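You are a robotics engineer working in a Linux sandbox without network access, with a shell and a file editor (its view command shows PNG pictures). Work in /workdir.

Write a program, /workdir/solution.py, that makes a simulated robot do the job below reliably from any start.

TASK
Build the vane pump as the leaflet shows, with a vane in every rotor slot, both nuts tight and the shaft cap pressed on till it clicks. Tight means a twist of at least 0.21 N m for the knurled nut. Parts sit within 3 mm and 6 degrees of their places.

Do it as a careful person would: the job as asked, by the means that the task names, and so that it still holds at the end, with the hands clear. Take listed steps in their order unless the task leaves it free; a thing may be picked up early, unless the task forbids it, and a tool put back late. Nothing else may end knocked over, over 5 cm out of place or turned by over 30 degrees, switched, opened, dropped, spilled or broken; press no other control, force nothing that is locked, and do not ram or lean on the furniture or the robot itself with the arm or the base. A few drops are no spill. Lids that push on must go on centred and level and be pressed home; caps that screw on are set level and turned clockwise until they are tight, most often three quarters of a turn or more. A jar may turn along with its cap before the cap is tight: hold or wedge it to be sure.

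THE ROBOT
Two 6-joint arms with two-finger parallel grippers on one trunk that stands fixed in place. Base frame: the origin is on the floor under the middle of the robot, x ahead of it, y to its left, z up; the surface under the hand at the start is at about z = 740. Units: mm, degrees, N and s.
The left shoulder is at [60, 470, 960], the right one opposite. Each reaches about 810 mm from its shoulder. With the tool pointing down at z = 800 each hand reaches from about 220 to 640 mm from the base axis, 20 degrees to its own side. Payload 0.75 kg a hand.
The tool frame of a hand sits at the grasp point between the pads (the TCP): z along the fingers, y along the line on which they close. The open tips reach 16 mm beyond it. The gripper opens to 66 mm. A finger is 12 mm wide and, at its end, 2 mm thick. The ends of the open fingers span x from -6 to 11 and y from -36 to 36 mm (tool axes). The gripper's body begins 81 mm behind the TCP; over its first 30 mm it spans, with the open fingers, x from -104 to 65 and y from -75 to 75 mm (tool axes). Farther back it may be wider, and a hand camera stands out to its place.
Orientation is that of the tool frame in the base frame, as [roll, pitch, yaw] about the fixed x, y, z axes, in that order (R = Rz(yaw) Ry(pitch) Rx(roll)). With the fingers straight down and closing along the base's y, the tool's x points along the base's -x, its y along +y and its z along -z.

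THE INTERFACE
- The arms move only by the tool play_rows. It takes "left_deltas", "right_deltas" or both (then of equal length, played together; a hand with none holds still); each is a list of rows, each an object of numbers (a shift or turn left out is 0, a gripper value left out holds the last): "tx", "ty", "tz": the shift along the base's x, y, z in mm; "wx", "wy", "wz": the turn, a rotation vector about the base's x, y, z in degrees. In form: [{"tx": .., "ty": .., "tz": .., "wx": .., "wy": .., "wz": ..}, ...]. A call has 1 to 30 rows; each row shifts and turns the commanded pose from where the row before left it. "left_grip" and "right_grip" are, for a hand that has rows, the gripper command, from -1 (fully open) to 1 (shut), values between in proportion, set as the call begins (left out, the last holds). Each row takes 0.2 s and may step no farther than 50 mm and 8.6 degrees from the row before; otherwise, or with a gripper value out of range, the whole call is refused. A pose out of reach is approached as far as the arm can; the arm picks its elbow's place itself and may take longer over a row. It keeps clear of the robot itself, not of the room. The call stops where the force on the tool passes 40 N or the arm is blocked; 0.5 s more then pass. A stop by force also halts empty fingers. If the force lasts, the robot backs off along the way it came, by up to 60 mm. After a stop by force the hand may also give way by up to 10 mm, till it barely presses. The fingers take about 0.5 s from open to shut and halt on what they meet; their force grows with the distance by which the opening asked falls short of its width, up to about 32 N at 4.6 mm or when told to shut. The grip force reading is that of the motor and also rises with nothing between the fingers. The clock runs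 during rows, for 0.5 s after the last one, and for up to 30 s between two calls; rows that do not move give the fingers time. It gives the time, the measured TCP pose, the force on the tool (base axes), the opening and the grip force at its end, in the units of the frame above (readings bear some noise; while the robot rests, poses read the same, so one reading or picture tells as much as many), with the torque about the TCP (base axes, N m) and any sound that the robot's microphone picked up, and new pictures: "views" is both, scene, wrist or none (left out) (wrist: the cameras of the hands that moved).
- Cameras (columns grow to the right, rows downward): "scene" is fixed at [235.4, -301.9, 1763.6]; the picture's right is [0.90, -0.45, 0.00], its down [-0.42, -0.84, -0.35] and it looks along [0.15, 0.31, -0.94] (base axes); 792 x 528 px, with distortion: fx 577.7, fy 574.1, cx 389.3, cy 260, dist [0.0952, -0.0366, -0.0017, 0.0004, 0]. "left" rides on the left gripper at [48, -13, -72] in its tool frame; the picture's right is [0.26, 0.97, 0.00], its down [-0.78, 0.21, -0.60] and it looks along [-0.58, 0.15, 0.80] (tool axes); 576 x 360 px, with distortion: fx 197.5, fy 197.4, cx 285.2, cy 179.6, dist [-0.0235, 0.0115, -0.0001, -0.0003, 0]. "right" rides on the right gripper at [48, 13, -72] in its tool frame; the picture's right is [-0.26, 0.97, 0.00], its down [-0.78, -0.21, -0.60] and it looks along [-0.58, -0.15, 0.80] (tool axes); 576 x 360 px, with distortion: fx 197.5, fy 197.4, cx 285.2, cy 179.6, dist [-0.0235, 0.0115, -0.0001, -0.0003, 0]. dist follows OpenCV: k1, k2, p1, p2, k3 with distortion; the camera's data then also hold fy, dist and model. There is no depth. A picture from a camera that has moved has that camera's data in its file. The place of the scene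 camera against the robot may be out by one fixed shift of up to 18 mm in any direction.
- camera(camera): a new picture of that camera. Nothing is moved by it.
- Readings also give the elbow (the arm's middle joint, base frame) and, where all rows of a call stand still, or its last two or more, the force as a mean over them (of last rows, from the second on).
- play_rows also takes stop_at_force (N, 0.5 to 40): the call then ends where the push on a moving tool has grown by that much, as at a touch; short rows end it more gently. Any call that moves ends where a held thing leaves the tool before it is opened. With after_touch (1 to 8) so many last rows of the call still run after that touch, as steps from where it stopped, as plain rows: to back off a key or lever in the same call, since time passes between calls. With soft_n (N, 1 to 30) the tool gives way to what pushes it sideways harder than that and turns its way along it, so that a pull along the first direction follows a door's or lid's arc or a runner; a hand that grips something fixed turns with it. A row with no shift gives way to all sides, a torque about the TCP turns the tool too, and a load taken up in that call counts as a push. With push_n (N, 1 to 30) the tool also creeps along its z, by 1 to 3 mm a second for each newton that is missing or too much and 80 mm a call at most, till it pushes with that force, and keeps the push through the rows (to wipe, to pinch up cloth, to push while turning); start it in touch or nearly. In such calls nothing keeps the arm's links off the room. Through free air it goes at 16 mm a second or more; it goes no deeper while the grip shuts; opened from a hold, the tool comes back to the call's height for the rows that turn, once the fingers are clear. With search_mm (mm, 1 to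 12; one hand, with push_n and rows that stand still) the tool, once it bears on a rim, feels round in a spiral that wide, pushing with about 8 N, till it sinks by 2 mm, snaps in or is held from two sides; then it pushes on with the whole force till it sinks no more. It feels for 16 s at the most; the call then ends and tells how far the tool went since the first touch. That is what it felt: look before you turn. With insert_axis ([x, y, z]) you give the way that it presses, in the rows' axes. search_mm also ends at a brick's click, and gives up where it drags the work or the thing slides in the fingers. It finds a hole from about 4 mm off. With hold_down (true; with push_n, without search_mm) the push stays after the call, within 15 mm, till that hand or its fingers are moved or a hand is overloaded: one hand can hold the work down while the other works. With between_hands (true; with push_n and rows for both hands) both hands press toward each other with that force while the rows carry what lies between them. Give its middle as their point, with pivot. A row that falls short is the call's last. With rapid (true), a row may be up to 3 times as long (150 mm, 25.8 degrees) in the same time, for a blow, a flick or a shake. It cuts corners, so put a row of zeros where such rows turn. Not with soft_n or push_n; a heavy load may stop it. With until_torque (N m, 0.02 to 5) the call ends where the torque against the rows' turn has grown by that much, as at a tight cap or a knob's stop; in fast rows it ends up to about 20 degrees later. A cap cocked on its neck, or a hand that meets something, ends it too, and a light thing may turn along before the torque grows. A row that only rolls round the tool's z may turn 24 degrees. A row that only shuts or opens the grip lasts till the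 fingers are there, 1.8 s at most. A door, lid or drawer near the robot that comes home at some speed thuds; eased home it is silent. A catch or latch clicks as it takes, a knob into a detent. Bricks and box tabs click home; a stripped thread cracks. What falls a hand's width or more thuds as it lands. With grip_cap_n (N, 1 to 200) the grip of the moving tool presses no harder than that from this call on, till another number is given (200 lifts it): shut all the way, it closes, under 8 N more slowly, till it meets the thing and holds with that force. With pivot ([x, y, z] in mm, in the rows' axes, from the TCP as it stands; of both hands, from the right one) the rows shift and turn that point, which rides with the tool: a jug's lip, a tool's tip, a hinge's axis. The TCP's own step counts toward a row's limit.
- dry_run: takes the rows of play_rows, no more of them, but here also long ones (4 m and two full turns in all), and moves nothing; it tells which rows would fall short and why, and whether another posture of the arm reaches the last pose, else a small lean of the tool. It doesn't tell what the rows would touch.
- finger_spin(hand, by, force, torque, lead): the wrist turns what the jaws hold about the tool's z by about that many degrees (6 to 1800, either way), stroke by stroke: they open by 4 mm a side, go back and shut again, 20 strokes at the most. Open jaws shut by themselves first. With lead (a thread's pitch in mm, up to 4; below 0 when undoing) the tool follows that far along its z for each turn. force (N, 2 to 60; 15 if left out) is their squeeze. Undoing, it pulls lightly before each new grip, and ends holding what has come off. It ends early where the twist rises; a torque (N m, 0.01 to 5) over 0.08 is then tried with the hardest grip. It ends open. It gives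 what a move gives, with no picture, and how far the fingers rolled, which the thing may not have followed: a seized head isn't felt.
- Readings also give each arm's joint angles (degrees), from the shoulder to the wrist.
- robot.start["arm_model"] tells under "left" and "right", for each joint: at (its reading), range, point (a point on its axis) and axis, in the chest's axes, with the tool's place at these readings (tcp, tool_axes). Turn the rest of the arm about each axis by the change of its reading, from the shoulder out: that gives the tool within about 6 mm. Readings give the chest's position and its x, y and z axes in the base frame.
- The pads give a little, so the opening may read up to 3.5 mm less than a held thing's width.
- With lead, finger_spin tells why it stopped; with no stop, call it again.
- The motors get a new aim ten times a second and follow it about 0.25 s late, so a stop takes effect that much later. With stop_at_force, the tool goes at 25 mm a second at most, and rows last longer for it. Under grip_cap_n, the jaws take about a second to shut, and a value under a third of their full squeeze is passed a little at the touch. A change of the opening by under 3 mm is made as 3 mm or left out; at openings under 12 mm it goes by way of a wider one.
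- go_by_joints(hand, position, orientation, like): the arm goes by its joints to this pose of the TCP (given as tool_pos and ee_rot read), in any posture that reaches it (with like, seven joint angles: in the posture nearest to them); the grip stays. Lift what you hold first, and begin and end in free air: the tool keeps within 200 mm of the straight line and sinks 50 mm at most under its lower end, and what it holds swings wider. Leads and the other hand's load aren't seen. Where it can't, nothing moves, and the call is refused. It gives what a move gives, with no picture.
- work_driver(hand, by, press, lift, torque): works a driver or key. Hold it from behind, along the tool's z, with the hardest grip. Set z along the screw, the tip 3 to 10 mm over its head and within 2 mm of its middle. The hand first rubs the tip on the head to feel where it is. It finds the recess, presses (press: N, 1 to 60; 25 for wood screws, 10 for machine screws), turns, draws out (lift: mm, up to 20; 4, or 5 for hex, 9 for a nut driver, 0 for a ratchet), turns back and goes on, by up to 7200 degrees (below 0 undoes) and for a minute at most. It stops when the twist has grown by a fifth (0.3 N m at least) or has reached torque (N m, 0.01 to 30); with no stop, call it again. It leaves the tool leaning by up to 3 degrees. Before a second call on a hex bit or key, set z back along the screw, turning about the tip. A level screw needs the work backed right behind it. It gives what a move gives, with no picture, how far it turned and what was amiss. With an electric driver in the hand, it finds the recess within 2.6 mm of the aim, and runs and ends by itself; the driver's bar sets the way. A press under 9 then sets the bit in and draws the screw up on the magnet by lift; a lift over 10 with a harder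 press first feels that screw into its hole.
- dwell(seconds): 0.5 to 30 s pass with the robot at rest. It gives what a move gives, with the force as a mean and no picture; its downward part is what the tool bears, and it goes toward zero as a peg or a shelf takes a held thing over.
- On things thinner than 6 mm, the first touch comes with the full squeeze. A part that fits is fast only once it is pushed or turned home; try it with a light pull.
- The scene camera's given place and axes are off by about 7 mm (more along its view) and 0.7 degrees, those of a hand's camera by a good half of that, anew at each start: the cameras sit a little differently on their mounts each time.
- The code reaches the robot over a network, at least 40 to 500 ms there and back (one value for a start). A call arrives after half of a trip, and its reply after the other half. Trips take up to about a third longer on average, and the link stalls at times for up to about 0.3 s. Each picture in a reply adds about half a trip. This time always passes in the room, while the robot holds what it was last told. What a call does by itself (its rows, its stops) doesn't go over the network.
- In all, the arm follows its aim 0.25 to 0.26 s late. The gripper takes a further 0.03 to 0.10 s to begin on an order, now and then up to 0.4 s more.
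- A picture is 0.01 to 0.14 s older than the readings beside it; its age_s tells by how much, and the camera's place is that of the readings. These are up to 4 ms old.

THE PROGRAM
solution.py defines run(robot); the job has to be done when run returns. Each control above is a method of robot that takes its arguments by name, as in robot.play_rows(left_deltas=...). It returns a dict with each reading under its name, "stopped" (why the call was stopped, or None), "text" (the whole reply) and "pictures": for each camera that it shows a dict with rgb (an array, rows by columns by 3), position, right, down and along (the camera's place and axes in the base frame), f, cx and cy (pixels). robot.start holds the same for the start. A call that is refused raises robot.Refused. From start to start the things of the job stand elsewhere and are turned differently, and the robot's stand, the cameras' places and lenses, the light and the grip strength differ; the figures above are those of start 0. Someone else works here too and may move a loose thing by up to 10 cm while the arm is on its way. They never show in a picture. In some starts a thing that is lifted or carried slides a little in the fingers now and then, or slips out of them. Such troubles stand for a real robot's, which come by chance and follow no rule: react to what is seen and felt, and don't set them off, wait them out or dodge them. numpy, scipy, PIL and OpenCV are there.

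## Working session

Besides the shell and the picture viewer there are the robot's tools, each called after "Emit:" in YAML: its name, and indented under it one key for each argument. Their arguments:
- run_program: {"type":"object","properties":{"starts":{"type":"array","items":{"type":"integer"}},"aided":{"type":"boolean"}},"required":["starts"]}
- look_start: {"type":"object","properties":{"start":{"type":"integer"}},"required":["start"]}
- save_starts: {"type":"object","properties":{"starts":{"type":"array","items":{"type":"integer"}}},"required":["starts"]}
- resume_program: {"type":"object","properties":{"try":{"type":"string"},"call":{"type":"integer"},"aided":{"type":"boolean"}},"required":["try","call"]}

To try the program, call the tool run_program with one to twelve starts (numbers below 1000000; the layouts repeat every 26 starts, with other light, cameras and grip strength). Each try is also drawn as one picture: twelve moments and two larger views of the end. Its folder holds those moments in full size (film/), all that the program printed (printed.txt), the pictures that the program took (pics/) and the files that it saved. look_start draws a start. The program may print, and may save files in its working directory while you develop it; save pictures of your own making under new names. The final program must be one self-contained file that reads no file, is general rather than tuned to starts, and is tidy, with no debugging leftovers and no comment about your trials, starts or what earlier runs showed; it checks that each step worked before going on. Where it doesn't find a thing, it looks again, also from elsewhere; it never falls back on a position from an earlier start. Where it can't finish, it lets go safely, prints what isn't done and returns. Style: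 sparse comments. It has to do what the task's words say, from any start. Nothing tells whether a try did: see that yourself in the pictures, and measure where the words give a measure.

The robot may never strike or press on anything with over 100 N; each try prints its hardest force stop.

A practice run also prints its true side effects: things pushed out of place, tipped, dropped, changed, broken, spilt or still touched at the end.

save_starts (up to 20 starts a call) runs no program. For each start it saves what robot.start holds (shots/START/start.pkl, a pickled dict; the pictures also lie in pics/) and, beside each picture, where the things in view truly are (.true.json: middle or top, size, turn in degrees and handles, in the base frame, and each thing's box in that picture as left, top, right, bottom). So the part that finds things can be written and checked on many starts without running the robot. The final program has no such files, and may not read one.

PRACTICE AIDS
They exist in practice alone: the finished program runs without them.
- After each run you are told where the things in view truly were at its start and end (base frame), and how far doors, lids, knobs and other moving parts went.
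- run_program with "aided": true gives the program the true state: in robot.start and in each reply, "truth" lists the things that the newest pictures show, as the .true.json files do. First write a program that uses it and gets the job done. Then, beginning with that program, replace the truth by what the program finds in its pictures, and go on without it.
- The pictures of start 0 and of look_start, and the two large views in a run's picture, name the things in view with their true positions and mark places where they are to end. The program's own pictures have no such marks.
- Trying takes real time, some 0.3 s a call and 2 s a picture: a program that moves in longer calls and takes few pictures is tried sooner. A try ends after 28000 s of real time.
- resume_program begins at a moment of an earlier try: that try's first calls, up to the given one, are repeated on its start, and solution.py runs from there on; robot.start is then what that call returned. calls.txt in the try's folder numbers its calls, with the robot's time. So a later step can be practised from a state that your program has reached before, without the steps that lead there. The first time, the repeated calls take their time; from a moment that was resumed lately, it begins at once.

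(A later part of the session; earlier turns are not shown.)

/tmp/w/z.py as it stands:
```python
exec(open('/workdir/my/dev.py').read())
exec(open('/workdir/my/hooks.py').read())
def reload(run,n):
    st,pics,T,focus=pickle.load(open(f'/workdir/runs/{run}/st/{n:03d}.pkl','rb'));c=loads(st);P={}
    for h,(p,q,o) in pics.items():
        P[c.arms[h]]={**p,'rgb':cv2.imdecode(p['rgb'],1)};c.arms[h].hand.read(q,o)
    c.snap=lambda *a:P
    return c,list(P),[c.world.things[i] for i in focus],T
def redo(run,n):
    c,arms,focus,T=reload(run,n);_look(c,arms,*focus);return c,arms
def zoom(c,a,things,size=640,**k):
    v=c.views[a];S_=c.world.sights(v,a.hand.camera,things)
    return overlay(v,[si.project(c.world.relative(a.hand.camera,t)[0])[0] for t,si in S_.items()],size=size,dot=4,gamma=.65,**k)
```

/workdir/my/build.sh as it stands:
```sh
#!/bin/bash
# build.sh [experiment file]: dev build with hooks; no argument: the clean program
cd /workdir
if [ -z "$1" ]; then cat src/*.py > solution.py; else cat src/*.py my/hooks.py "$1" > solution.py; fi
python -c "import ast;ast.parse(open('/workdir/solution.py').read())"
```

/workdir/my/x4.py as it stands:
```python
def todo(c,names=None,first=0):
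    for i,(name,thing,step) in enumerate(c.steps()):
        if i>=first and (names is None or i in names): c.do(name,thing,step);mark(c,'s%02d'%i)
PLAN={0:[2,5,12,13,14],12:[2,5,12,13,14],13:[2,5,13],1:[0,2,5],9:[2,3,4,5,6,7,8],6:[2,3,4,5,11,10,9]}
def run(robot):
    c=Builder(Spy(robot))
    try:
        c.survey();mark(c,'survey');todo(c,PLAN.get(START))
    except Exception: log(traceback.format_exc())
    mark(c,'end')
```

```bash
cd /workdir; cat src/j_hands.py src/k_build.py; cat /tmp/w/pl.py; cat my/ideal.py
```

```text
# ---------------------------------------------------------------- picking and fitting

Plan = collections.namedtuple('Plan', 'cost arm hold grip seat', defaults=(np.inf, None, None, None, None))
EASY = 1.3


class Seat:
    """Where a thing belongs, on a parent or on the table.

    entries are the heights above it at which the thing meets something; it is let go at the height end."""

    def __init__(self, parent, M, entries=(0,), end=0.0):
        self.parent, self.M, self.entries, self.end = parent, M, entries, end

    def pose(self, height=0.0):
        return (self.parent.pose() if self.parent else np.eye(4)) @ raised(self.M, height)

    def turned(self, M):
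        return Seat(self.parent, self.M @ M, self.entries, self.end)

    def offset(self, thing):
        return local_delta(self.pose(), thing.pose())


def approach_way(pose):
    """The direction nearest to straight up that keeps a thing midway between the fingers."""
    way = UP - pose[:3, 1] * pose[2, 1]
    return way / norm(way)


def pairing(pick, place, hold):
    """Cost of each grip at the pick, with the best like side for it at the place."""
    barred = np.where((TILTS < hold.tilts[0]) | (TILTS > hold.tilts[1]), np.inf, 0)
    return pick + place.min(-3, keepdims=True) + np.maximum(10 - TILTS, 0) / 60 + barred + hold.price


class Fitter(Cell):
    def pick_costs(self, arm, thing, pose, hold):
        """Costs by skew, like side, azimuth and tilt."""
        grips, room = grip_poses(thing.kind, hold), self.room(thing)
        return np.array([price + pose_costs(arm.name, pose @ skew @ grips, 45, room, hold.width, hold.wide)
                         for price, skew in skews(thing.kind, hold)])

    def place_costs(self, arm, thing, seat, hold):
        return pose_costs(arm.name, seat.pose(seat.end) @ grip_poses(thing.kind, hold), seat.entries[0] - seat.end + 28,
                          self.room(thing), hold.width - 1, hold.loose)

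    def plan(self, thing, seat, pose=None, former=Plan()):
        """How a thing is best taken from pose to its seat, which is turned to suit the grip."""
        kind, best = thing.kind, Plan()
        for arm, hold in itertools.product(self.arms.values(), kind.holds[:1 if seat.parent else None]):
            place = self.place_costs(arm, thing, seat, hold)
            if place.min() + hold.price >= best.cost + 0.3:
                continue
            cost = pairing(self.pick_costs(arm, thing, thing.pose() if pose is None else pose, hold), place, hold)
            grips = grip_poses(kind, hold)
            askew = np.array([skew @ grips for _, skew in skews(kind, hold)])
            if former.arm is arm:
                cost -= 0.3 * (np.abs(askew - former.grip).max((-2, -1)) < 1e-6)
            i = np.unravel_index(cost.argmin(), cost.shape)
            if cost[i] < best.cost:
                side = place[:, i[2], i[3]].argmin()
                best = Plan(cost[i], arm, hold, askew[i], seat.turned(grips[side, i[2], i[3]] @ inv(grips[i[1:]])))
        return best

    def free_spots(self, thing):
        """Poses for a thing on free parts of the table, and how cramped each is."""
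        points = np.array(grid(range(280, 601, 40), range(-400, 401, 40), [TABLE]), float)
        gaps = np.min([s.distance(points + UP * 8) for s in self.room(thing).solids], 0) - thing.kind.high[0]
        yaws = range(0, thing.kind.period or 1, 20)
        return (np.array([flat(*p, yaw) for p in points[gaps > 22] for yaw in yaws]),
                np.repeat(crowding(gaps[gaps > 22], 22, 110), len(yaws)))

    def layover(self, thing, seat):
        """The cost of changing the grip at a free spot of the table, and that spot."""
        kind = thing.kind
        spots, cramped = self.free_spots(thing)
        legs = np.full((2, len(spots)), np.inf)
        for arm, hold in itertools.product(self.arms.values(), kind.holds):
            there = pose_costs(arm.name, spots[:, None, None, None] @ grip_poses(kind, hold), 45)
            pick = self.pick_costs(arm, thing, thing.pose(), hold).min(0)
            legs[0] = np.minimum(legs[0], pairing(pick, there, hold).min((1, 2, 3)))
            if hold is kind.holds[0]:
                legs[1] = np.minimum(legs[1], pairing(there, self.place_costs(arm, thing, seat, hold), hold).min((1, 2, 3)))
        hoped, best = legs.sum(0), (np.inf, None)
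        for i in np.argsort(hoped + 0.7 * cramped + norm(spots[:, :3, 3] - thing.middle(), axis=1) / 2000)[:90:3]:
            if hoped[i] < best[0] - 0.25:
                spot = Seat(None, spots[i])
                best = min(best, (self.plan(thing, spot).cost + self.plan(thing, seat, spots[i]).cost, spot), key=lambda b: b[0])
        return best

    def over(self, thing, grip, height):
        pose = thing.pose() @ grip
        return shifted(pose, approach_way(pose) * height)

    def confirm(self, arm, thing):
        self.look([arm], thing)
        if thing.score < 0.38:
            raise Trouble(f'the {thing.kind.name} is not where it was')

    def pick(self, thing, seat):
        """Picks a thing up for its seat: the arm, and the seat turned to suit the grip."""
        kind, plan, root = thing.kind, Plan(), thing.root()
        for _ in range(4):
            former, plan = plan, self.plan(thing, seat, former=plan)
            _, arm, hold, grip, turned = plan
            if not arm:
                raise Trouble(f'no hand can take the {kind.name} to its place')
            clear = kind.height - hold.height + 6
            back = self.over(thing, grip, clear + 10) @ flat(8, 0, -35)
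            if former.arm is arm and norm(delta(arm.pose(), back)) < 25:
                break
            self.travel(arm, back)
            if root is not self.base:
                root.doubt(lying_doubt(root.pose(), 3, *LEANS.get(root.kind, (0, 0)), 1.5 * bool(root.kind.period)) / 2)
            self.confirm(arm, thing)
        self.make_room(arm, [self.over(thing, grip, h) for h in (0, 40)])
        arm.line(self.over(thing, grip, clear), 10, wait=1, **arm.fingers(hold.wide))
        self.confirm(arm, thing)
        arm.trim(self.over(thing, grip, clear), across=1.5, height=4, tries=2)
        arm.line(self.over(thing, grip, 1.5), 6)
        self.look([arm], thing)
        arm.trim(self.over(thing, grip, 0.5), across=1.3, height=1.5)
        arm.grip(0, 4)
        if not arm.spans(hold.width):
            arm.grip(hold.wide)
            raise Trouble(f'the fingers missed the {kind.name}')
        arm.take_up(thing, hold)
        self.look([arm])
        arm.line(raised(arm.pose(), 40), 8)
        self.see_load([arm])
        return arm, turned

    def see_load(self, eyes, *focus, jolt=1.0):
        """Looks, and checks that the first of the hands still has its load."""
        arm = eyes[0]
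        if not arm.spans(arm.hold.width):
            raise Trouble(f'the {arm.load.kind.name} has slipped from the fingers')
        self.look(eyes, *focus, jolt=jolt)

    def fetch(self, thing, seat):
        """Gets a thing into a hand for its seat, by way of the table where one grip will not do."""
        if not thing.known or self.plan(thing, seat).cost > EASY and thing.root() is thing and not self.borne_out(thing):
            self.locate(thing)
        cost = self.plan(thing, seat).cost
        if cost > EASY and thing.kind not in (PIN, SHAFT):
            detour, spot = self.layover(thing, seat)
            log('direct %.1f detour %.1f' % (cost, detour))
            if detour + (1.5 if thing.kind is VANE else 0.6) < cost:
                self.set_down(*self.pick(thing, spot))
        return self.pick(thing, seat)

    def watch(self, worker, target, poses):
        """Brings the other hand's camera to where it sees target from another side than the worker's does."""
        arm = self.other(worker)
        views = np.r_[arm.pose()[None], viewpoints(arm.name, target, (135, 175, 230), (12, 25, 40, 55))]
        eyes = views[:, :3, 3] + views[:, :3, :3] @ CAMERA[arm.name][:3, 3]
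        rays = (eyes - target) / norm(eyes - target, axis=1)[:, None]
        own = xf(poses[0], CAMERA[worker.name][:3, 3]) - target
        q = inverse(arm.name, views)
        cost = (strain(q) + 1.5 * (rays[:, :2] @ own[:2] / norm(own[:2])) ** 2 + norm(eyes - target, axis=1) / 150
                + 0.8 * (rays[:, 2] - 0.45) ** 2 + np.nan_to_num(np.abs(q - arm.hand.joints())).max(1) / 500)
        C = xf(inv(arm.hand.camera.pose()), target)
        cost[0] += -0.25 if abs(C[0]) < 0.7 * C[2] and -0.6 * C[2] < C[1] < 0.15 * C[2] else np.inf
        busy = sum((arm_body(worker, pose) for pose in poses), self.room())
        screens = hand_body(worker.hand.opening, None, poses[0]).solids + self.room().solids
        r = min(worker.load.kind.high[0], 20) if worker.load else 10
        marks = target + np.array(grid((-r, r), (-r, r), (3, 15)))
        order = np.argsort(cost)[:min((cost < np.inf).sum(), 150)]
        if len(order):
            cost[order] += 2 * crowding(hand_body(arm.hand.opening).clearance(views[order], busy), 8, 25)
            cost[order] += [2 * hidden(screens, eyes[i], marks).mean() for i in order]
        for i in sorted(order, key=lambda i: cost[i])[:4]:
            if cost[i] < np.inf and (i == 0 or self.go(arm, views[i])):
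                return [worker, arm]
        self.make_room(worker, poses)
        return [worker]

    def above(self, arm, seat, height):
        """Tool pose that has the load at a height above its seat."""
        return seat.pose(height) @ inv(arm.load.M)

    def aim_at(self, seat, height, eyes):
        arm = eyes[0]
        for _ in range(3):
            off = seat.offset(arm.load)
            if norm(off[:2]) < 0.7 and norm(off[3:]) < 1.3 and abs(off[2] - height) < 2:
                break
            arm.trim(self.above(arm, seat, height), arm.load.M[:3, 3], 0.7, 2, 2)
            self.see_load(eyes, self.base)

    def line_up(self, arm, seat, later=()):
        """Brings the load to above where it enters, and returns its hand and the one that watches."""
        entry = seat.entries[0]
        self.travel(arm, self.above(arm, seat, entry + 28))
        self.see_load([arm], self.base)
        poses = [self.above(arm, seat, h) for h in (entry + 3, seat.end, entry + 40)]
        eyes = self.watch(arm, seat.pose(entry)[:3, 3], poses + list(later))
        self.see_load(eyes, self.base)
        for height, step in ((11, 8), (4, 3)):
            arm.line(self.above(arm, seat, entry + height), step)
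            self.see_load(eyes, self.base)
        self.aim_at(seat, entry + 3, eyes)
        return eyes

    def lower(self, seat, eyes):
        """Works the load down to where it is let go, backing off wherever it catches."""
        arm, stalls, tries = eyes[0], 0, 0
        thing = arm.load
        off = seat.offset(thing)
        while off[2] > seat.end + 1:
            height = off[2]
            ahead = max([e for e in seat.entries if e < height + 4], default=-np.inf)
            step = 4.5 if height < ahead + 4 else min(max(height - ahead - 2, 4.5), 14)
            arm.sway(self.above(arm, seat, height), self.above(arm, seat, max(height - step, seat.end - 2)), thing.M[:3, 3],
                     0.8 + 0.5 * stalls, 0.6 * stalls * bool(thing.kind.period), step / 6.5)
            self.see_load(eyes, self.base, jolt=3)
            off = seat.offset(thing)
            log('   off', S(off))
            stalls = stalls + 1 if height - off[2] < 1.2 else 0
            perched = norm(off[:2]) > 1.2 and any(abs(off[2] - e) < 2 for e in seat.entries)
            if stalls and off[2] < seat.end + 2.8 and not perched and norm(off[3:5]) < 3:
                break
            if stalls > (0 if perched else 2) or norm(off[3:5]) > 3:
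                stalls, tries = 0, tries + 1
                if tries > 8:
                    raise Trouble(f'the {thing.kind.name} does not go in')
                arm.line(self.above(arm, seat, off[2] + 5), 3, free=False)
                self.see_load(eyes, self.base, jolt=3)
                self.aim_at(seat, off[2] + 4, eyes)
                off = seat.offset(thing)

    def release(self, arm, opening):
        arm.drop()
        arm.relax()
        arm.grip(opening)

    def let_go(self, seat, eyes):
        """Leaves the load on its seat, and checks that it is there."""
        arm = eyes[0]
        thing, hold = arm.load, arm.hold
        self.release(arm, hold.loose)
        thing.put(seat.parent, seat.M, (0.3, 0.3, 1.5, 0.7, 0.7, 1.5 * bool(thing.kind.period)))
        arm.line(raised(arm.pose(), thing.kind.height - hold.height + 25), 8)
        self.look(eyes, self.base, thing)
        off = seat.offset(thing)
        log('   seated', S(off), '%.2f' % thing.score)
        if thing.score < 0.35 or abs(off[2]) > 2.8 or norm(off[3:5]) > 2.5:
            raise Trouble(f'the {thing.kind.name} is not on its seat')
        thing.put(seat.parent, seat.M @ flat(yaw=off[5]), (0.2, 0.2, 0.2, 0.2, 0.2, 0.7 * bool(thing.kind.period)))

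    def set_down(self, arm, spot):
        thing, hold = arm.load, arm.hold
        self.make_room(arm, [self.above(arm, spot, 0)])
        self.travel(arm, self.above(arm, spot, 35))
        self.see_load([arm])
        for height in (8, 3, -2, -4):
            arm.line(self.above(arm, spot, height), 4, free=height > 5)
            if height < 0 and spot.offset(thing)[2] > height + 3:
                break
        pose = thing.pose()
        self.release(arm, hold.wide)
        thing.put(None, flat(*pose[:2, 3], TABLE, yaw_of(pose)), (3, 3, *FIRM, FIRM[1], 3 * bool(thing.kind.period)))
        arm.line(raised(arm.pose(), thing.kind.height + 25), 8)
        self.confirm(arm, thing)

    def fit(self, thing, seat):
        arm, seat = self.fetch(thing, seat)
        eyes = self.line_up(arm, seat)
        self.lower(seat, eyes)
        self.let_go(seat, eyes)

    def recover(self, thing):
        """Frees the hands after trouble with a thing, and finds out where it is."""
        for arm in self.arms.values():
            if arm.load and not arm.spans(arm.hold.width):
                thing.put(None, thing.pose(), np.zeros(6))
                thing.known = False
                arm.drop()
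            elif arm.load:
                raise Lost(f'the {thing.kind.name} is still in the hand')
        self.locate(thing)


# ---------------------------------------------------------------- the pump, step by step

SWEEP = np.arange(0, 360, 10)
STROKES = range(-150, -20, 20)
NUT_SEAT, CAP_SEAT, PITCH = 51.0, 62.0, 1.25


class Builder(Fitter):
    def stroke(self, thing, axis, grips, angles, arms=None):
        """The easiest turn of a thing by the first of angles that suits: cost, arm, first grip, angle.

        grips are tool poses on the axis, by azimuth and tilt."""
        width, best = thing.kind.holds[0].width, (np.inf, None, None, 0)
        for arm in arms or self.arms.values():
            cost = pose_costs(arm.name, axis @ grips, 35, self.room(thing), width, width + 14) + grips[..., 2, 0].clip(0)
            roll = inverse(arm.name, axis @ grips)[..., [3, 5]]
            for k, angle in enumerate(angles):
                steps = [int(np.sign(angle)) * n for n in range(int(abs(angle) / 10 + 0.9) + 1)]
                total = np.max([np.roll(cost, -n, 0) for n in steps], 0) + 0.15 * k
                jumps = np.nan_to_num(np.abs(np.diff([np.roll(roll, -n, 0) for n in steps], axis=0))).max((0, -1), initial=0)
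                total += np.where(jumps < 45, (jumps / 45) ** 2, np.inf)
                i = np.unravel_index(total.argmin(), total.shape)
                best = min(best, (total[i], arm, grips[i], angle), key=lambda b: b[0])
        return best

    def wind(self, arm, axis, start, angle, free=False, step=8.0, **options):
        """Takes the tool from the pose start round a vertical axis."""
        n = int(abs(angle) / step) + 1
        path = inverse(arm.name, np.array([axis @ flat(yaw=angle * k / n) @ inv(axis) @ start for k in range(1, n + 1)]))
        if np.isnan(path).any():
            raise Trouble(f'the {arm.name} hand cannot make the turn')
        return arm.follow(path, free, **options)

    def take_hold(self, thing, axis, grip, angle, arm, width):
        """Brings the open fingers round a thing that is to be turned, and returns the hands that watch."""
        self.travel(arm, raised(axis.pose() @ grip, 26))
        eyes = self.watch(arm, xf(axis.pose() @ grip, PINCH), [axis.pose() @ flat(yaw=angle * k) @ grip for k in (0.5, 0, 1)])
        self.look([arm], self.base)
        arm.line(axis.pose() @ grip, 7, wait=2, **arm.fingers(width + 14))
        self.look([arm], self.base)
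        arm.trim(axis.pose() @ grip, across=1.3, height=2)
        return eyes

    def turn_rotor(self, yaw):
        """Turns the rotor, by the top of its shaft, to a yaw on the body."""
        def missing():
            return wrap(yaw - yaw_of(self.rotor.M))

        axis, width = Seat(self.base, flat()), SHAFT.holds[0].width
        _, arm, grip, angle = self.stroke(self.shaft, axis.pose(), pinches(SWEEP, 60), [missing() + 5 * np.sign(missing())])
        if not arm:
            raise Trouble('no hand can turn the shaft')
        eyes = self.take_hold(self.shaft, axis, grip, angle, arm, width)
        arm.grip(0, 4)
        for _ in range(4 * arm.spans(width)):
            start = arm.pose()
            self.wind(arm, axis.pose(), start, missing())
            for part in (self.rotor, self.shaft):
                part.M = part.M @ flat(yaw=delta(start, arm.pose())[5])
            self.rotor.doubt((0.1, 0.1, 0, 0, 0, 4))
            self.look(eyes, self.base)
            log('   rotor', S([yaw_of(self.rotor.M), yaw_of(self.shaft.M), missing()]), '%.2f' % self.rotor.score, true_of('slotted rotor', self.rotor.middle()))
            if abs(missing()) < 2.5:
                break
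        self.release(arm, width + 12)
        arm.line(raised(arm.pose(), 30), 8)
        if abs(missing()) > 5:
            raise Trouble('the rotor has not turned as far as it should')

    def slot(self, k):
        return Seat(self.rotor, flat(yaw=60 * k) @ flat(16.3), (22,), 13)

    def fit_vane(self, vane):
        """Fits a vane at the handiest slot, after turning an empty slot to that side."""
        costs = [self.place_costs(self.nearest(self.tray.middle() - (0, 200, 0)), vane, self.slot(k), VANE.holds[0]).min() for k in range(6)]
        filled = [round(heading(v.M[:3, 3]) / 60) % 6 for v in self.vanes if v.parent is self.rotor and v is not vane]
        handy = int(np.argmin(costs))
        empty = min(set(range(6)) - set(filled), key=lambda k: abs(wrap(handy - k - 0.1, 6)))
        if empty != handy:
            self.turn_rotor(60 * (round(yaw_of(self.rotor.M) / 60) + handy - empty))
        self.fit(vane, self.slot(empty))

    def start_nut(self, nut, stud):
        """Sets a nut on the tip of its stud and gives it the first turn."""
        arm, seat = self.fetch(nut, Seat(self.base, flat(*stud, STUD_TOP - 2), (2,), -1))
        _, _, grip, angle = self.stroke(nut, seat.pose(), np.array([[flat(yaw=a) @ inv(nut.M)] for a in SWEEP]), STROKES, [arm])
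        if angle:
            seat = seat.turned(grip @ nut.M)
        eyes = self.line_up(arm, seat, [seat.pose() @ flat(yaw=angle * k) @ inv(nut.M) for k in (0.5, 1)])
        self.lower(seat, eyes)
        self.wind(arm, seat.pose(), self.above(arm, seat, 0), angle, push=2)
        self.let_go(seat, eyes)

    def tighten(self, nut):
        """Runs a nut down its stud, stroke by stroke, until it is tight."""
        axis, hold = Seat(self.base, flat(*nut.M[:2, 3])), NUT.holds[0]
        grips = pinches(SWEEP, hold.height + 0.5)
        _, arm, grip, angle = self.stroke(nut, axis.pose(NUT_SEAT), grips, STROKES)
        if not arm:
            raise Trouble('no hand can turn the nut')
        log('stroke', arm.name, angle)
        eyes = self.take_hold(nut, axis, raised(grip, nut.M[2, 3]), angle, arm, hold.width)
        turned = tight = 0
        for k in range(int(4200 / -angle)):
            start = axis.pose(nut.M[2, 3]) @ grip
            reply = self.wind(arm, axis.pose(), start, angle, push=2.0 * (turned < 300), wait=3, **arm.fingers(0))
            turned -= angle
            mz = reply[arm.name + '_moment'][2]
            log('   NUT', k, 'z %.1f' % nut.M[2, 3], 'o %.1f' % arm.hand.opening, 'short %.1f' % delta(axis.pose() @ flat(yaw=angle) @ grip, arm.pose())[5], S(reply[arm.name + '_moment'], 2), S(reply[arm.name + '_force'], 0), true_of('knurled nut', nut.middle()))
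            nut.M[2, 3] = max(nut.M[2, 3] + PITCH * angle / 360, NUT_SEAT)
            tight += mz > 0.3
            if tight > 1:
                break
            self.wind(arm, axis.pose(), axis.pose(nut.M[2, 3]) @ flat(yaw=angle) @ grip, -angle, True, wait=3, **arm.fingers(hold.width + 14))
            if k % 4 == 1 or nut.M[2, 3] < NUT_SEAT + 1.5:
                nut.doubt((0.1, 0.1, 0.7, 0.2, 0.2, 0))
                self.look(eyes[:1 + (k % 4 == 1)], self.base)
                log('      seen %.1f' % nut.M[2, 3], '%.2f' % nut.score, true_of('knurled nut', nut.middle()))
        self.release(arm, hold.width + 14)
        arm.line(raised(arm.pose(), 40), 8)
        self.look(eyes, self.base)

    def fit_cap(self, cap):
        """Sets the cap on the shaft and presses it down till it clicks."""
        arm, seat = self.fetch(cap, Seat(self.base, flat(z=CAP_SEAT), (10,), 4))
        eyes = self.line_up(arm, seat)
        self.clicked = False
        self.lower(seat, eyes)
        for push in (5, 9, 13, 17, 22, 27):
            if self.clicked:
                break
            arm.line(self.above(arm, seat, 0), 2, free=False, push=push)
            self.see_load(eyes, self.base, jolt=3)
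            log('   CAP', push, S(seat.offset(cap)))
        self.let_go(seat, eyes)
        if not self.clicked:
            raise Trouble('the cap has not clicked')

    def steps(self):
        """The leaflet's steps: what each is called, its part, and what does it."""
        def fit(thing, z, entries, end=0):
            return f'the {thing.kind.name}', thing, lambda: self.fit(thing, Seat(self.base, flat(z=z), entries, end))

        def fit_pin(k):
            near, seat = (Seat(self.base, flat(*DOWELS[i], -12), (12,), 6) for i in (1, k))
            if self.plan(self.pins[k], seat).cost > EASY and not k and self.pins[k].parent is not self.base:
                self.fit(self.pins[k], near)
            self.fit(self.pins[k], seat)

        def fit_nut(nut, stud):
            if nut.parent is not self.base:
                self.start_nut(nut, stud)
            self.tighten(nut)

        return ([(f'dowel pin {k + 1}', self.pins[k], functools.partial(fit_pin, k)) for k in (0, 1)]
                + [fit(self.bronze, 0, (61, 44)), fit(self.shaft, -22, (30, 22), 4), fit(self.rotor, 8, (64, 22)),
                   fit(self.ring, 8, (53, 36, 22))]
                + [(f'vane {k + 1}', v, functools.partial(self.fit_vane, v)) for k, v in enumerate(self.vanes)]
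                + [fit(self.steel, 30, (42, 31, 14)), fit(self.cover, 38, (34, 23, 6))]
                + [(f'nut {k + 1}', n, functools.partial(fit_nut, n, STUDS[k])) for k, n in enumerate(self.nuts)]
                + [('the cap', self.cap, functools.partial(self.fit_cap, self.cap))])

    def do(self, name, thing, step):
        for tries_left in range(4, -1, -1):
            try:
                return step()
            except Trouble as trouble:
                print(f'{name}: {trouble}')
                if not tries_left or isinstance(trouble, Lost):
                    raise
                self.recover(thing)


exec(open('/tmp/w/z.py').read());exec(open('/workdir/my/ideal.py').read())
for s in map(int,sys.argv[1:]):
  c=ideal(s,Builder);o='%2d '%s;B=c.base;t0=time.time()
  for t,seat in ((c.pins[0],Seat(B,flat(*DOWELS[0],-12),(12,),6)),(c.pins[1],Seat(B,flat(*DOWELS[1],-12),(12,),6)),(c.bronze,Seat(B,flat(),(61.5,44))),(c.shaft,Seat(B,flat(z=-22),(30,22))),(c.rotor,Seat(B,flat(z=8),(64,22))),(c.ring,Seat(B,flat(z=8),(53.5,36,22))),*[(v,Seat(B,flat(yaw=-60)@flat(16.3,0,8),(22,),13)) for v in c.vanes[::5]],(c.steel,Seat(B,flat(z=30),(42,31.5,14))),(c.cover,Seat(B,flat(z=38),(34,23.5,6))),*[(n,Seat(B,flat(*st,59),(2,),-1)) for n,st in zip(c.nuts,STUDS) if n.known]):
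    p=c.plan(t,seat)
    if p.cost>EASY:
        o+='%s %.1f'%(nm(t)[:2],p.cost)
        if t.kind not in (PIN,SHAFT):
            d,spot=c.layover(t,seat);o+=' (%.1f %s)'%(d,S(spot.M[:2,3],0) if spot else '')
        o+=' | '
    t.put(c.base,seat.M,IN_PLACE)
  print(o,'%.0fs'%(time.time()-t0),flush=True)
# a Cell with things at their true places (exec after dev.py and hooks.py)
def ideal(s,cls=None):
    st=pickle.load(open(f'/workdir/shots/{s}/start.pkl','rb'))
    class R: start=st
    c=(cls or Fitter)(R);T=truth(s)
    def of(n): return [t for t in T if t['name']==n]
    def put(t,d):
        t.put(None,flat(*d['centre'][:2],d['centre'][2]-t.kind.middle[2],d['yaw']),IN_PLACE)
    B=pickle.load(open('/workdir/my/bases.pkl','rb'))[s]
    c.base.put(None,flat(B[0],B[1],BODY_TOP,B[2]),IN_PLACE)
    sh=of('pump shaft')[0];M=flat(*sh['centre'][:2],TABLE,sh['yaw'])@flat(0,-39);c.tray.put(None,M,IN_PLACE)
    for t,(_,m) in zip(c.pins+[c.shaft,c.rotor]+c.vanes,TRAY_PLACES): t.put(c.tray,m,IN_PLACE)
    b=of('bronze wear plate')[0];M=flat(*b['centre'][:2],TABLE,b['yaw'])@flat(-65,52);c.board.put(None,M,IN_PLACE)
    for t,(_,m) in zip((c.bronze,c.steel),BOARD_PLACES): t.put(c.board,m,IN_PLACE)
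    for t,n,k in ((c.ring,'cam ring',0),(c.cover,'pump cover',0),(c.cap,'shaft cap',0),(c.nuts[0],'knurled nut',0),(c.nuts[1],'knurled nut',1)):
        if len(of(n))>k: put(t,of(n)[k])
    for t in (c.ring,c.cover):
        lean(t,[o for o in (c.base,c.board,c.tray,c.bronze,c.steel)])
    st=pickle.load(open('/workdir/my/leaf.pkl','rb')).get(s) if os.path.exists('/workdir/my/leaf.pkl') else None
    if st is not None: c.leaflet.put(None,st,IN_PLACE)
    return c
def lean(t,others):
    P=np.array([p for p in grid(np.linspace(-48,48,49),np.linspace(-29,29,30),[0]) if t.kind.shape.solids[0].distance(np.array([p[0],p[1],5.]))<.1])
    W=xf(t.M,P);h=np.full(len(P),TABLE)
    for s_ in [s_ for o in others for s_ in o.solids()]:
        for z in np.arange(741,768.,1):
            h=np.where(s_.distance(np.c_[W[:,:2],0*h+z])<=.01,np.maximum(h,z),h)
    a,b=np.meshgrid(np.arange(-25,25.1,.5),np.arange(-25,25.1,.5));a,b=a.ravel(),b.ravel()
    z=(h[None]-np.sin(a*DEG)[:,None]*P[:,1]+np.sin(b*DEG)[:,None]*P[:,0]).max(1)+.002*(abs(a)+abs(b));i=z.argmin()
    t.M=flat(*t.M[:2,3],z[i],yaw_of(t.M))@frame(R=rx(a[i])@ry(b[i]))
```

```bash
cd /workdir; cat /tmp/w/z.py; cat my/dev.py; cat my/tools.py; my/build.sh my/x4.py
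```

```text
exec(open('/workdir/my/dev.py').read())
exec(open('/workdir/my/hooks.py').read())
def reload(run,n):
    st,pics,T,focus=pickle.load(open(f'/workdir/runs/{run}/st/{n:03d}.pkl','rb'));c=loads(st);P={}
    for h,(p,q,o) in pics.items():
        P[c.arms[h]]={**p,'rgb':cv2.imdecode(p['rgb'],1)};c.arms[h].hand.read(q,o)
    c.snap=lambda *a:P
    return c,list(P),[c.world.things[i] for i in focus],T
def redo(run,n):
    c,arms,focus,T=reload(run,n);_look(c,arms,*focus);return c,arms
def zoom(c,a,things,size=640,**k):
    v=c.views[a];S_=c.world.sights(v,a.hand.camera,things)
    return overlay(v,[si.project(c.world.relative(a.hand.camera,t)[0])[0] for t,si in S_.items()],size=size,dot=4,gamma=.65,**k)
import glob,pickle,json,sys,time,os
for _f in sorted(glob.glob('/workdir/src/*.py')): exec(compile(open(_f).read(),_f,'exec'))
exec(open('/workdir/my/tools.py').read())
import glob,pickle,json,sys,time,os
np.set_printoptions(precision=2,suppress=True,linewidth=200)
def save(name,ims,cols=1):
    h=max(i.shape[0] for i in ims);w=max(i.shape[1] for i in ims)
    ims=[cv2.copyMakeBorder(np.ascontiguousarray(i),0,h-i.shape[0],0,w-i.shape[1],0) for i in ims]
    while len(ims)%cols: ims.append(np.zeros_like(ims[0]))
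    cv2.imwrite(name,np.vstack([np.hstack(ims[i:i+cols]) for i in range(0,len(ims),cols)])[:,:,::-1])
def overlay(v,sets,size=480,centre=None,half=None,flip=True,text='',gamma=.8,dot=4):
    allp=np.vstack([s for s in sets if len(s)]+[np.zeros((0,2))])
    if centre is None: centre=(allp.max(0)+allp.min(0))/2 if len(allp) else v.size/2
    if half is None: half=max((allp.max(0)-allp.min(0)).max()/2+10,25) if len(allp) else 280
    sc=size/2/half*(-1 if flip else 1)
    A=np.array([[sc,0,size/2-sc*centre[0]],[0,sc,size/2-sc*centre[1]]])
    im=cv2.warpAffine((255*(v.rgb/255.)**gamma).astype(np.uint8),A,(size,size),flags=cv2.INTER_CUBIC)
    for s,col in zip(sets,[(255,0,255),(255,255,0),(0,255,255),(255,0,0),(255,128,0)]*9):
        for u in s: cv2.circle(im,tuple(((A@[u[0],u[1],1])*4).round().clip(-9999,19999).astype(int).tolist()),dot,col,-1,cv2.LINE_AA,2)
    for k,t in enumerate(text.split('\n')):
        cv2.putText(im,t,(3,14+15*k),0,.45,(0,0,0),3);cv2.putText(im,t,(3,14+15*k),0,.45,(255,255,255),1)
    return im
def rect(v,M,z,ext=(-60,60,-40,40),sc=8,gamma=.8):
    x,y=np.meshgrid(np.arange(ext[0],ext[1],1/sc),np.arange(ext[3],ext[2],-1/sc))
    uv=v.pixels(xf(M,np.stack([x,y,x*0+z],-1))).astype(np.float32)
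    im=cv2.remap((255*(v.rgb/255.)**gamma).astype(np.uint8),uv[...,0],uv[...,1],cv2.INTER_CUBIC)
    for X in range(int(np.ceil(ext[0]/10)*10),ext[1],10):
        for Y in range(int(np.ceil(ext[2]/10)*10),ext[3],10):
            cv2.circle(im,(int((X-ext[0])*sc),int((ext[3]-Y)*sc)),3 if X==Y==0 else 1,(255,0,0),-1)
    return im
def loadpic(path):
    p=json.load(open(path+'.json'));p['rgb']=cv2.imread(path+'.png')[:,:,::-1].copy();return p
def total(VM,shape,sp=.7):
    t=0;w=0
    for v,M,*scr in VM:
        s=Sight.of(v,shape,M,*scr,most=900)
        if len(s.P)>5: t+=s.score(M,sp)*s.size;w+=s.size
    return t/w
def bundle(VM,make,p,steps,iters=3,cov=np.eye(6)*100):
    for it in range(iters):
        for k,st in steps.items():
            st=st/(1+it*.7);c=p[k];xs=np.arange(-3,4)*st
            sc=[total(VM,make(**{**p,k:c+x})) for x in xs]
            p[k]=round(float(c+xs[int(np.argmax(sc))]),2)
        if cov is not None:
            sh=make(**p);VM[:]=[(v,Sight.of(v,sh,M,*scr,most=900).settle(M,M,cov,(2,1.5,1.2,1,1)),*scr) for v,M,*scr in VM]
        print(round(total(VM,make(**p)),3),p,flush=True)
    return p
def truth(s):
    out={}
    for f in glob.glob(f'/workdir/shots/{s%26}/pics/*.true.json'):
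        d=json.load(open(f));d=d if isinstance(d,list) else d.get('things',d)
        for t in d: out[(t['name'],tuple(t['centre']))]=t
    return list(out.values())
```

Emit:
run_program:
  starts: [0,12,13,1,9,6]
  aided: true

```text
start 0: the program ran to its end; ended at 635 s after 306 calls; force stops 0; side effects: none; picture: runs/020_start0/film.png
truly, at the start (base frame, mm): bronze wear plate middle [473.0, 201.0, 762.0], turned -84.0 degrees; cam ring middle [378.0, 190.0, 756.0], turned 20.0 degrees; steel port plate middle [576.0, 212.0, 762.0], turned -84.0 degrees; pump cover middle [380.0, 310.0, 755.0], turned 52.0 degrees; dowel pin middle [640.0, -207.0, 778.0], turned -101.0 degrees; dowel pin middle [632.0, -246.0, 778.0], turned -101.0 degrees; pump shaft middle [623.0, -295.0, 791.0], turned -101.0 degrees; slotted rotor middle [604.0, -363.0, 777.0], turned -101.0 degrees; pump vane middle [559.0, -192.0, 770.0], turned -11.0 degrees; pump vane middle [553.0, -227.0, 770.0], turned -11.0 degrees; pump vane middle [546.0, -262.0, 770.0], turned -11.0 degrees; pump vane middle [539.0, -298.0, 770.0], turned -11.0 degrees; pump vane middle [532.0, -333.0, 770.0], turned -11.0 degrees; pump vane middle [525.0, -368.0, 770.0], turned -11.0 degrees; knurled nut middle [455.0, -332.0, 751.0], turned -14.0 degrees; knurled nut middle [432.0, -153.0, 751.0], turned -11.0 degrees
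truly, at the end (base frame, mm): bronze wear plate middle [480.0, 0.0, 806.0], turned -90.0 degrees; cam ring middle [480.0, 0.0, 821.0], turned 90.0 degrees; steel port plate middle [480.0, 0.0, 836.0], turned -91.0 degrees; pump cover middle [480.0, 0.0, 849.0], turned 89.0 degrees; dowel pin middle [640.0, -207.0, 778.0], turned -101.0 degrees; dowel pin middle [632.0, -246.0, 778.0], turned -101.0 degrees; pump shaft middle [623.0, -295.0, 791.0], turned -101.0 degrees; slotted rotor middle [604.0, -363.0, 777.0], turned -101.0 degrees; pump vane middle [559.0, -192.0, 770.0], turned -11.0 degrees; pump vane middle [553.0, -227.0, 770.0], turned -11.0 degrees; pump vane middle [546.0, -262.0, 770.0], turned -11.0 degrees; pump vane middle [539.0, -298.0, 770.0], turned -11.0 degrees; pump vane middle [532.0, -333.0, 770.0], turned -11.0 degrees; pump vane middle [525.0, -368.0, 770.0], turned -11.0 degrees; knurled nut middle [493.0, -35.0, 865.0], turned -46.0 degrees; knurled nut middle [432.0, -153.0, 751.0], turned -11.0 degrees

start 12: the program ran to its end; ended at 939 s after 428 calls; force stops 0; side effects: none; picture: runs/020_start12/film.png
truly, at the start (base frame, mm): bronze wear plate middle [485.0, 117.0, 762.0], turned -96.0 degrees; cam ring middle [352.0, 152.0, 751.0], turned 19.0 degrees; steel port plate middle [589.0, 106.0, 762.0], turned -96.0 degrees; pump cover middle [569.0, 262.0, 767.0], turned -158.0 degrees; dowel pin middle [503.0, -302.0, 778.0], turned -103.0 degrees; dowel pin middle [494.0, -341.0, 778.0], turned -103.0 degrees; pump shaft middle [483.0, -389.0, 791.0], turned -103.0 degrees; slotted rotor middle [461.0, -456.0, 777.0], turned -103.0 degrees; pump vane middle [424.0, -283.0, 770.0], turned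 -13.0 degrees; pump vane middle [415.0, -318.0, 770.0], turned -13.0 degrees; pump vane middle [407.0, -353.0, 770.0], turned -13.0 degrees; pump vane middle [399.0, -388.0, 770.0], turned -13.0 degrees; pump vane middle [391.0, -423.0, 770.0], turned -13.0 degrees; pump vane middle [382.0, -458.0, 770.0], turned -13.0 degrees; knurled nut middle [380.0, -24.0, 751.0], turned -39.0 degrees; knurled nut middle [346.0, -202.0, 751.0], turned 57.0 degrees
truly, at the end (base frame, mm): bronze wear plate middle [480.0, -100.0, 806.0], turned -90.0 degrees; cam ring middle [480.0, -100.0, 821.0], turned -89.0 degrees; steel port plate middle [480.0, -100.0, 836.0], turned -89.0 degrees; pump cover middle [480.0, -100.0, 849.0], turned 90.0 degrees; dowel pin middle [503.0, -302.0, 778.0], turned -103.0 degrees; dowel pin middle [494.0, -341.0, 778.0], turned -103.0 degrees; pump shaft middle [483.0, -389.0, 791.0], turned -103.0 degrees; slotted rotor middle [461.0, -456.0, 777.0], turned -103.0 degrees; pump vane middle [424.0, -283.0, 770.0], turned -13.0 degrees; pump vane middle [415.0, -318.0, 770.0], turned -13.0 degrees; pump vane middle [407.0, -353.0, 770.0], turned -13.0 degrees; pump vane middle [399.0, -388.0, 770.0], turned -13.0 degrees; pump vane middle [391.0, -423.0, 770.0], turned -13.0 degrees; pump vane middle [382.0, -458.0, 770.0], turned -13.0 degrees; knurled nut middle [493.0, -135.0, 865.0], turned -24.0 degrees; knurled nut middle [346.0, -202.0, 751.0], turned 57.0 degrees

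start 13: the program ran to its end; ended at 140 s after 86 calls; force stops 0; side effects: none; picture: runs/020_start13/film.png
truly, at the start (base frame, mm): bronze wear plate middle [450.0, 275.0, 762.0], turned -76.0 degrees; cam ring middle [566.0, 87.0, 758.0], turned 50.0 degrees; steel port plate middle [551.0, 301.0, 762.0], turned -76.0 degrees; pump cover middle [407.0, 453.0, 761.0], turned 21.0 degrees; dowel pin middle [647.0, -139.0, 778.0], turned -95.0 degrees; dowel pin middle [643.0, -179.0, 778.0], turned -95.0 degrees; pump shaft middle [638.0, -229.0, 791.0], turned -95.0 degrees; slotted rotor middle [626.0, -298.0, 777.0], turned -95.0 degrees; pump vane middle [565.0, -132.0, 770.0], turned -5.0 degrees; pump vane middle [562.0, -167.0, 770.0], turned -5.0 degrees; pump vane middle [558.0, -203.0, 770.0], turned -5.0 degrees; pump vane middle [555.0, -239.0, 770.0], turned -5.0 degrees; pump vane middle [552.0, -275.0, 770.0], turned -5.0 degrees; pump vane middle [548.0, -311.0, 770.0], turned -5.0 degrees; knurled nut middle [491.0, -51.0, 752.0], turned 120.0 degrees; knurled nut middle [377.0, -294.0, 751.0], turned 90.0 degrees
truly, at the end (base frame, mm): bronze wear plate middle [480.0, 50.0, 806.0], turned -90.0 degrees; cam ring middle [566.0, 87.0, 758.0], turned 50.0 degrees; steel port plate middle [551.0, 301.0, 762.0], turned -76.0 degrees; dowel pin middle [647.0, -139.0, 778.0], turned -95.0 degrees; dowel pin middle [643.0, -179.0, 778.0], turned -95.0 degrees; pump shaft middle [638.0, -229.0, 791.0], turned -95.0 degrees; slotted rotor middle [626.0, -298.0, 777.0], turned -95.0 degrees; pump vane middle [565.0, -132.0, 770.0], turned -5.0 degrees; pump vane middle [562.0, -167.0, 770.0], turned -5.0 degrees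; pump vane middle [558.0, -203.0, 770.0], turned -5.0 degrees; pump vane middle [555.0, -239.0, 770.0], turned -5.0 degrees; pump vane middle [552.0, -275.0, 770.0], turned -5.0 degrees; pump vane middle [548.0, -311.0, 770.0], turned -5.0 degrees; knurled nut middle [491.0, -51.0, 752.0], turned 120.0 degrees; knurled nut middle [377.0, -294.0, 751.0], turned 90.0 degrees; shaft cap middle [247.0, -26.0, 748.0], turned -43.0 degrees

start 1: the program ran to its end; ended at 215 s after 149 calls; force stops 0; side effects: none; picture: runs/020_start1/film.png
truly, at the start (base frame, mm): bronze wear plate middle [489.0, 333.0, 762.0], turned -80.0 degrees; cam ring middle [608.0, 522.0, 763.0], turned -50.0 degrees; steel port plate middle [591.0, 351.0, 762.0], turned -80.0 degrees; pump cover middle [349.0, 256.0, 749.0], turned 99.0 degrees; dowel pin middle [511.0, -97.0, 778.0], turned -83.0 degrees; dowel pin middle [516.0, -137.0, 778.0], turned -83.0 degrees; pump shaft middle [522.0, -186.0, 791.0], turned -83.0 degrees; slotted rotor middle [524.0, -256.0, 777.0], turned -83.0 degrees; pump vane middle [429.0, -107.0, 770.0], turned 7.0 degrees; pump vane middle [434.0, -142.0, 770.0], turned 7.0 degrees; pump vane middle [438.0, -178.0, 770.0], turned 7.0 degrees; pump vane middle [442.0, -214.0, 770.0], turned 7.0 degrees; pump vane middle [447.0, -250.0, 770.0], turned 7.0 degrees; pump vane middle [451.0, -285.0, 770.0], turned 7.0 degrees; knurled nut middle [377.0, 21.0, 751.0], turned -76.0 degrees; knurled nut middle [603.0, 161.0, 751.0], turned 35.0 degrees
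truly, at the end (base frame, mm): bronze wear plate middle [480.0, 100.0, 806.0], turned -90.0 degrees; cam ring middle [480.0, 100.0, 821.0], turned -90.0 degrees; steel port plate middle [591.0, 347.0, 762.0], turned -81.0 degrees; pump cover middle [349.0, 256.0, 749.0], turned 99.0 degrees; dowel pin middle [493.0, 135.0, 818.0], turned -81.0 degrees; dowel pin middle [516.0, -137.0, 778.0], turned -83.0 degrees; pump shaft middle [522.0, -186.0, 791.0], turned -83.0 degrees; slotted rotor middle [524.0, -256.0, 777.0], turned -83.0 degrees; pump vane middle [429.0, -107.0, 770.0], turned 7.0 degrees; pump vane middle [434.0, -142.0, 770.0], turned 7.0 degrees; pump vane middle [438.0, -178.0, 770.0], turned 7.0 degrees; pump vane middle [442.0, -214.0, 770.0], turned 7.0 degrees; pump vane middle [447.0, -250.0, 770.0], turned 7.0 degrees; pump vane middle [451.0, -285.0, 770.0], turned 7.0 degrees; knurled nut middle [377.0, 21.0, 751.0], turned -76.0 degrees; knurled nut middle [603.0, 161.0, 751.0], turned 35.0 degrees

start 9: the program ran to its end; ended at 662 s after 412 calls; force stops 0; side effects: vane is still touched; picture: runs/020_start9/film.png
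truly, at the start (base frame, mm): bronze wear plate middle [382.0, 227.0, 762.0], turned -95.0 degrees; cam ring middle [385.0, 395.0, 767.0], turned -26.0 degrees; steel port plate middle [486.0, 218.0, 762.0], turned -95.0 degrees; pump cover middle [580.0, 389.0, 755.0], turned -107.0 degrees; dowel pin middle [492.0, -157.0, 778.0], turned -75.0 degrees; dowel pin middle [502.0, -196.0, 778.0], turned -75.0 degrees; pump shaft middle [516.0, -244.0, 791.0], turned -75.0 degrees; slotted rotor middle [529.0, -313.0, 777.0], turned -75.0 degrees; pump vane middle [413.0, -179.0, 770.0], turned 15.0 degrees; pump vane middle [422.0, -214.0, 770.0], turned 15.0 degrees; pump vane middle [432.0, -248.0, 770.0], turned 15.0 degrees; pump vane middle [441.0, -283.0, 770.0], turned 15.0 degrees; pump vane middle [451.0, -318.0, 770.0], turned 15.0 degrees; pump vane middle [461.0, -352.0, 770.0], turned 15.0 degrees; knurled nut middle [423.0, 117.0, 751.0], turned 20.0 degrees; knurled nut middle [691.0, -208.0, 751.0], turned -178.0 degrees
truly, at the end (base frame, mm): bronze wear plate middle [480.0, 0.0, 806.0], turned -90.0 degrees; cam ring middle [480.0, 0.0, 821.0], turned -90.0 degrees; steel port plate middle [486.0, 218.0, 762.0], turned -95.0 degrees; pump cover middle [580.0, 389.0, 755.0], turned -107.0 degrees; dowel pin middle [492.0, -157.0, 778.0], turned -75.0 degrees; dowel pin middle [502.0, -196.0, 778.0], turned -75.0 degrees; pump shaft middle [480.0, 0.0, 827.0], turned -30.0 degrees; slotted rotor middle [480.0, 0.0, 821.0], turned 30.0 degrees; pump vane middle [467.0, -7.0, 821.0], turned 31.0 degrees; pump vane middle [467.0, -8.0, 842.0], turned 33.0 degrees; pump vane middle [432.0, -248.0, 770.0], turned 15.0 degrees; pump vane middle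 [441.0, -283.0, 770.0], turned 15.0 degrees; pump vane middle [451.0, -318.0, 770.0], turned 16.0 degrees; pump vane middle [461.0, -352.0, 770.0], turned 16.0 degrees; knurled nut middle [423.0, 117.0, 751.0], turned 20.0 degrees; knurled nut middle [691.0, -208.0, 751.0], turned -178.0 degrees

start 6: the program ran to its end; ended at 758 s after 497 calls; force stops 0; side effects: vane is still touched; picture: runs/020_start6/film.png
truly, at the start (base frame, mm): bronze wear plate middle [434.0, 257.0, 762.0], turned -89.0 degrees; cam ring middle [335.0, 277.0, 751.0], turned -174.0 degrees; steel port plate middle [538.0, 259.0, 762.0], turned -89.0 degrees; pump cover middle [467.0, 384.0, 767.0], turned 93.0 degrees; dowel pin middle [577.0, -90.0, 778.0], turned -69.0 degrees; dowel pin middle [591.0, -127.0, 778.0], turned -69.0 degrees; pump shaft middle [608.0, -174.0, 791.0], turned -69.0 degrees; slotted rotor middle [627.0, -242.0, 777.0], turned -69.0 degrees; pump vane middle [500.0, -119.0, 770.0], turned 21.0 degrees; pump vane middle [513.0, -152.0, 770.0], turned 21.0 degrees; pump vane middle [525.0, -186.0, 770.0], turned 21.0 degrees; pump vane middle [538.0, -220.0, 770.0], turned 21.0 degrees; pump vane middle [551.0, -254.0, 770.0], turned 21.0 degrees; pump vane middle [563.0, -287.0, 770.0], turned 21.0 degrees; knurled nut middle [275.0, 64.0, 751.0], turned -112.0 degrees; knurled nut middle [622.0, 144.0, 751.0], turned 136.0 degrees
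truly, at the end (base frame, mm): bronze wear plate middle [480.0, 100.0, 806.0], turned -90.0 degrees; cam ring middle [480.0, 100.0, 821.0], turned 90.0 degrees; steel port plate middle [538.0, 259.0, 762.0], turned -89.0 degrees; pump cover middle [467.0, 384.0, 767.0], turned 93.0 degrees; pump shaft middle [480.0, 99.0, 827.0], turned -87.0 degrees; slotted rotor middle [480.0, 100.0, 821.0], turned 37.0 degrees; pump vane middle [513.0, -152.0, 770.0], turned 21.0 degrees; pump vane middle [525.0, -186.0, 770.0], turned 21.0 degrees; pump vane middle [468.0, 90.0, 821.0], turned 37.0 degrees; pump vane middle [467.0, 90.0, 842.0], turned -147.0 degrees; pump vane middle [563.0, -287.0, 770.0], turned 21.0 degrees; knurled nut middle [275.0, 64.0, 751.0], turned -112.0 degrees; knurled nut middle [622.0, 144.0, 751.0], turned 136.0 degrees; shaft cap middle [574.0, -24.0, 748.0], turned -47.0 degrees; pump parts holder middle [571.0, -188.0, 753.0], turned -69.0 degrees; ribbed board middle [485.0, 323.0, 749.0], turned -89.0 degrees
```

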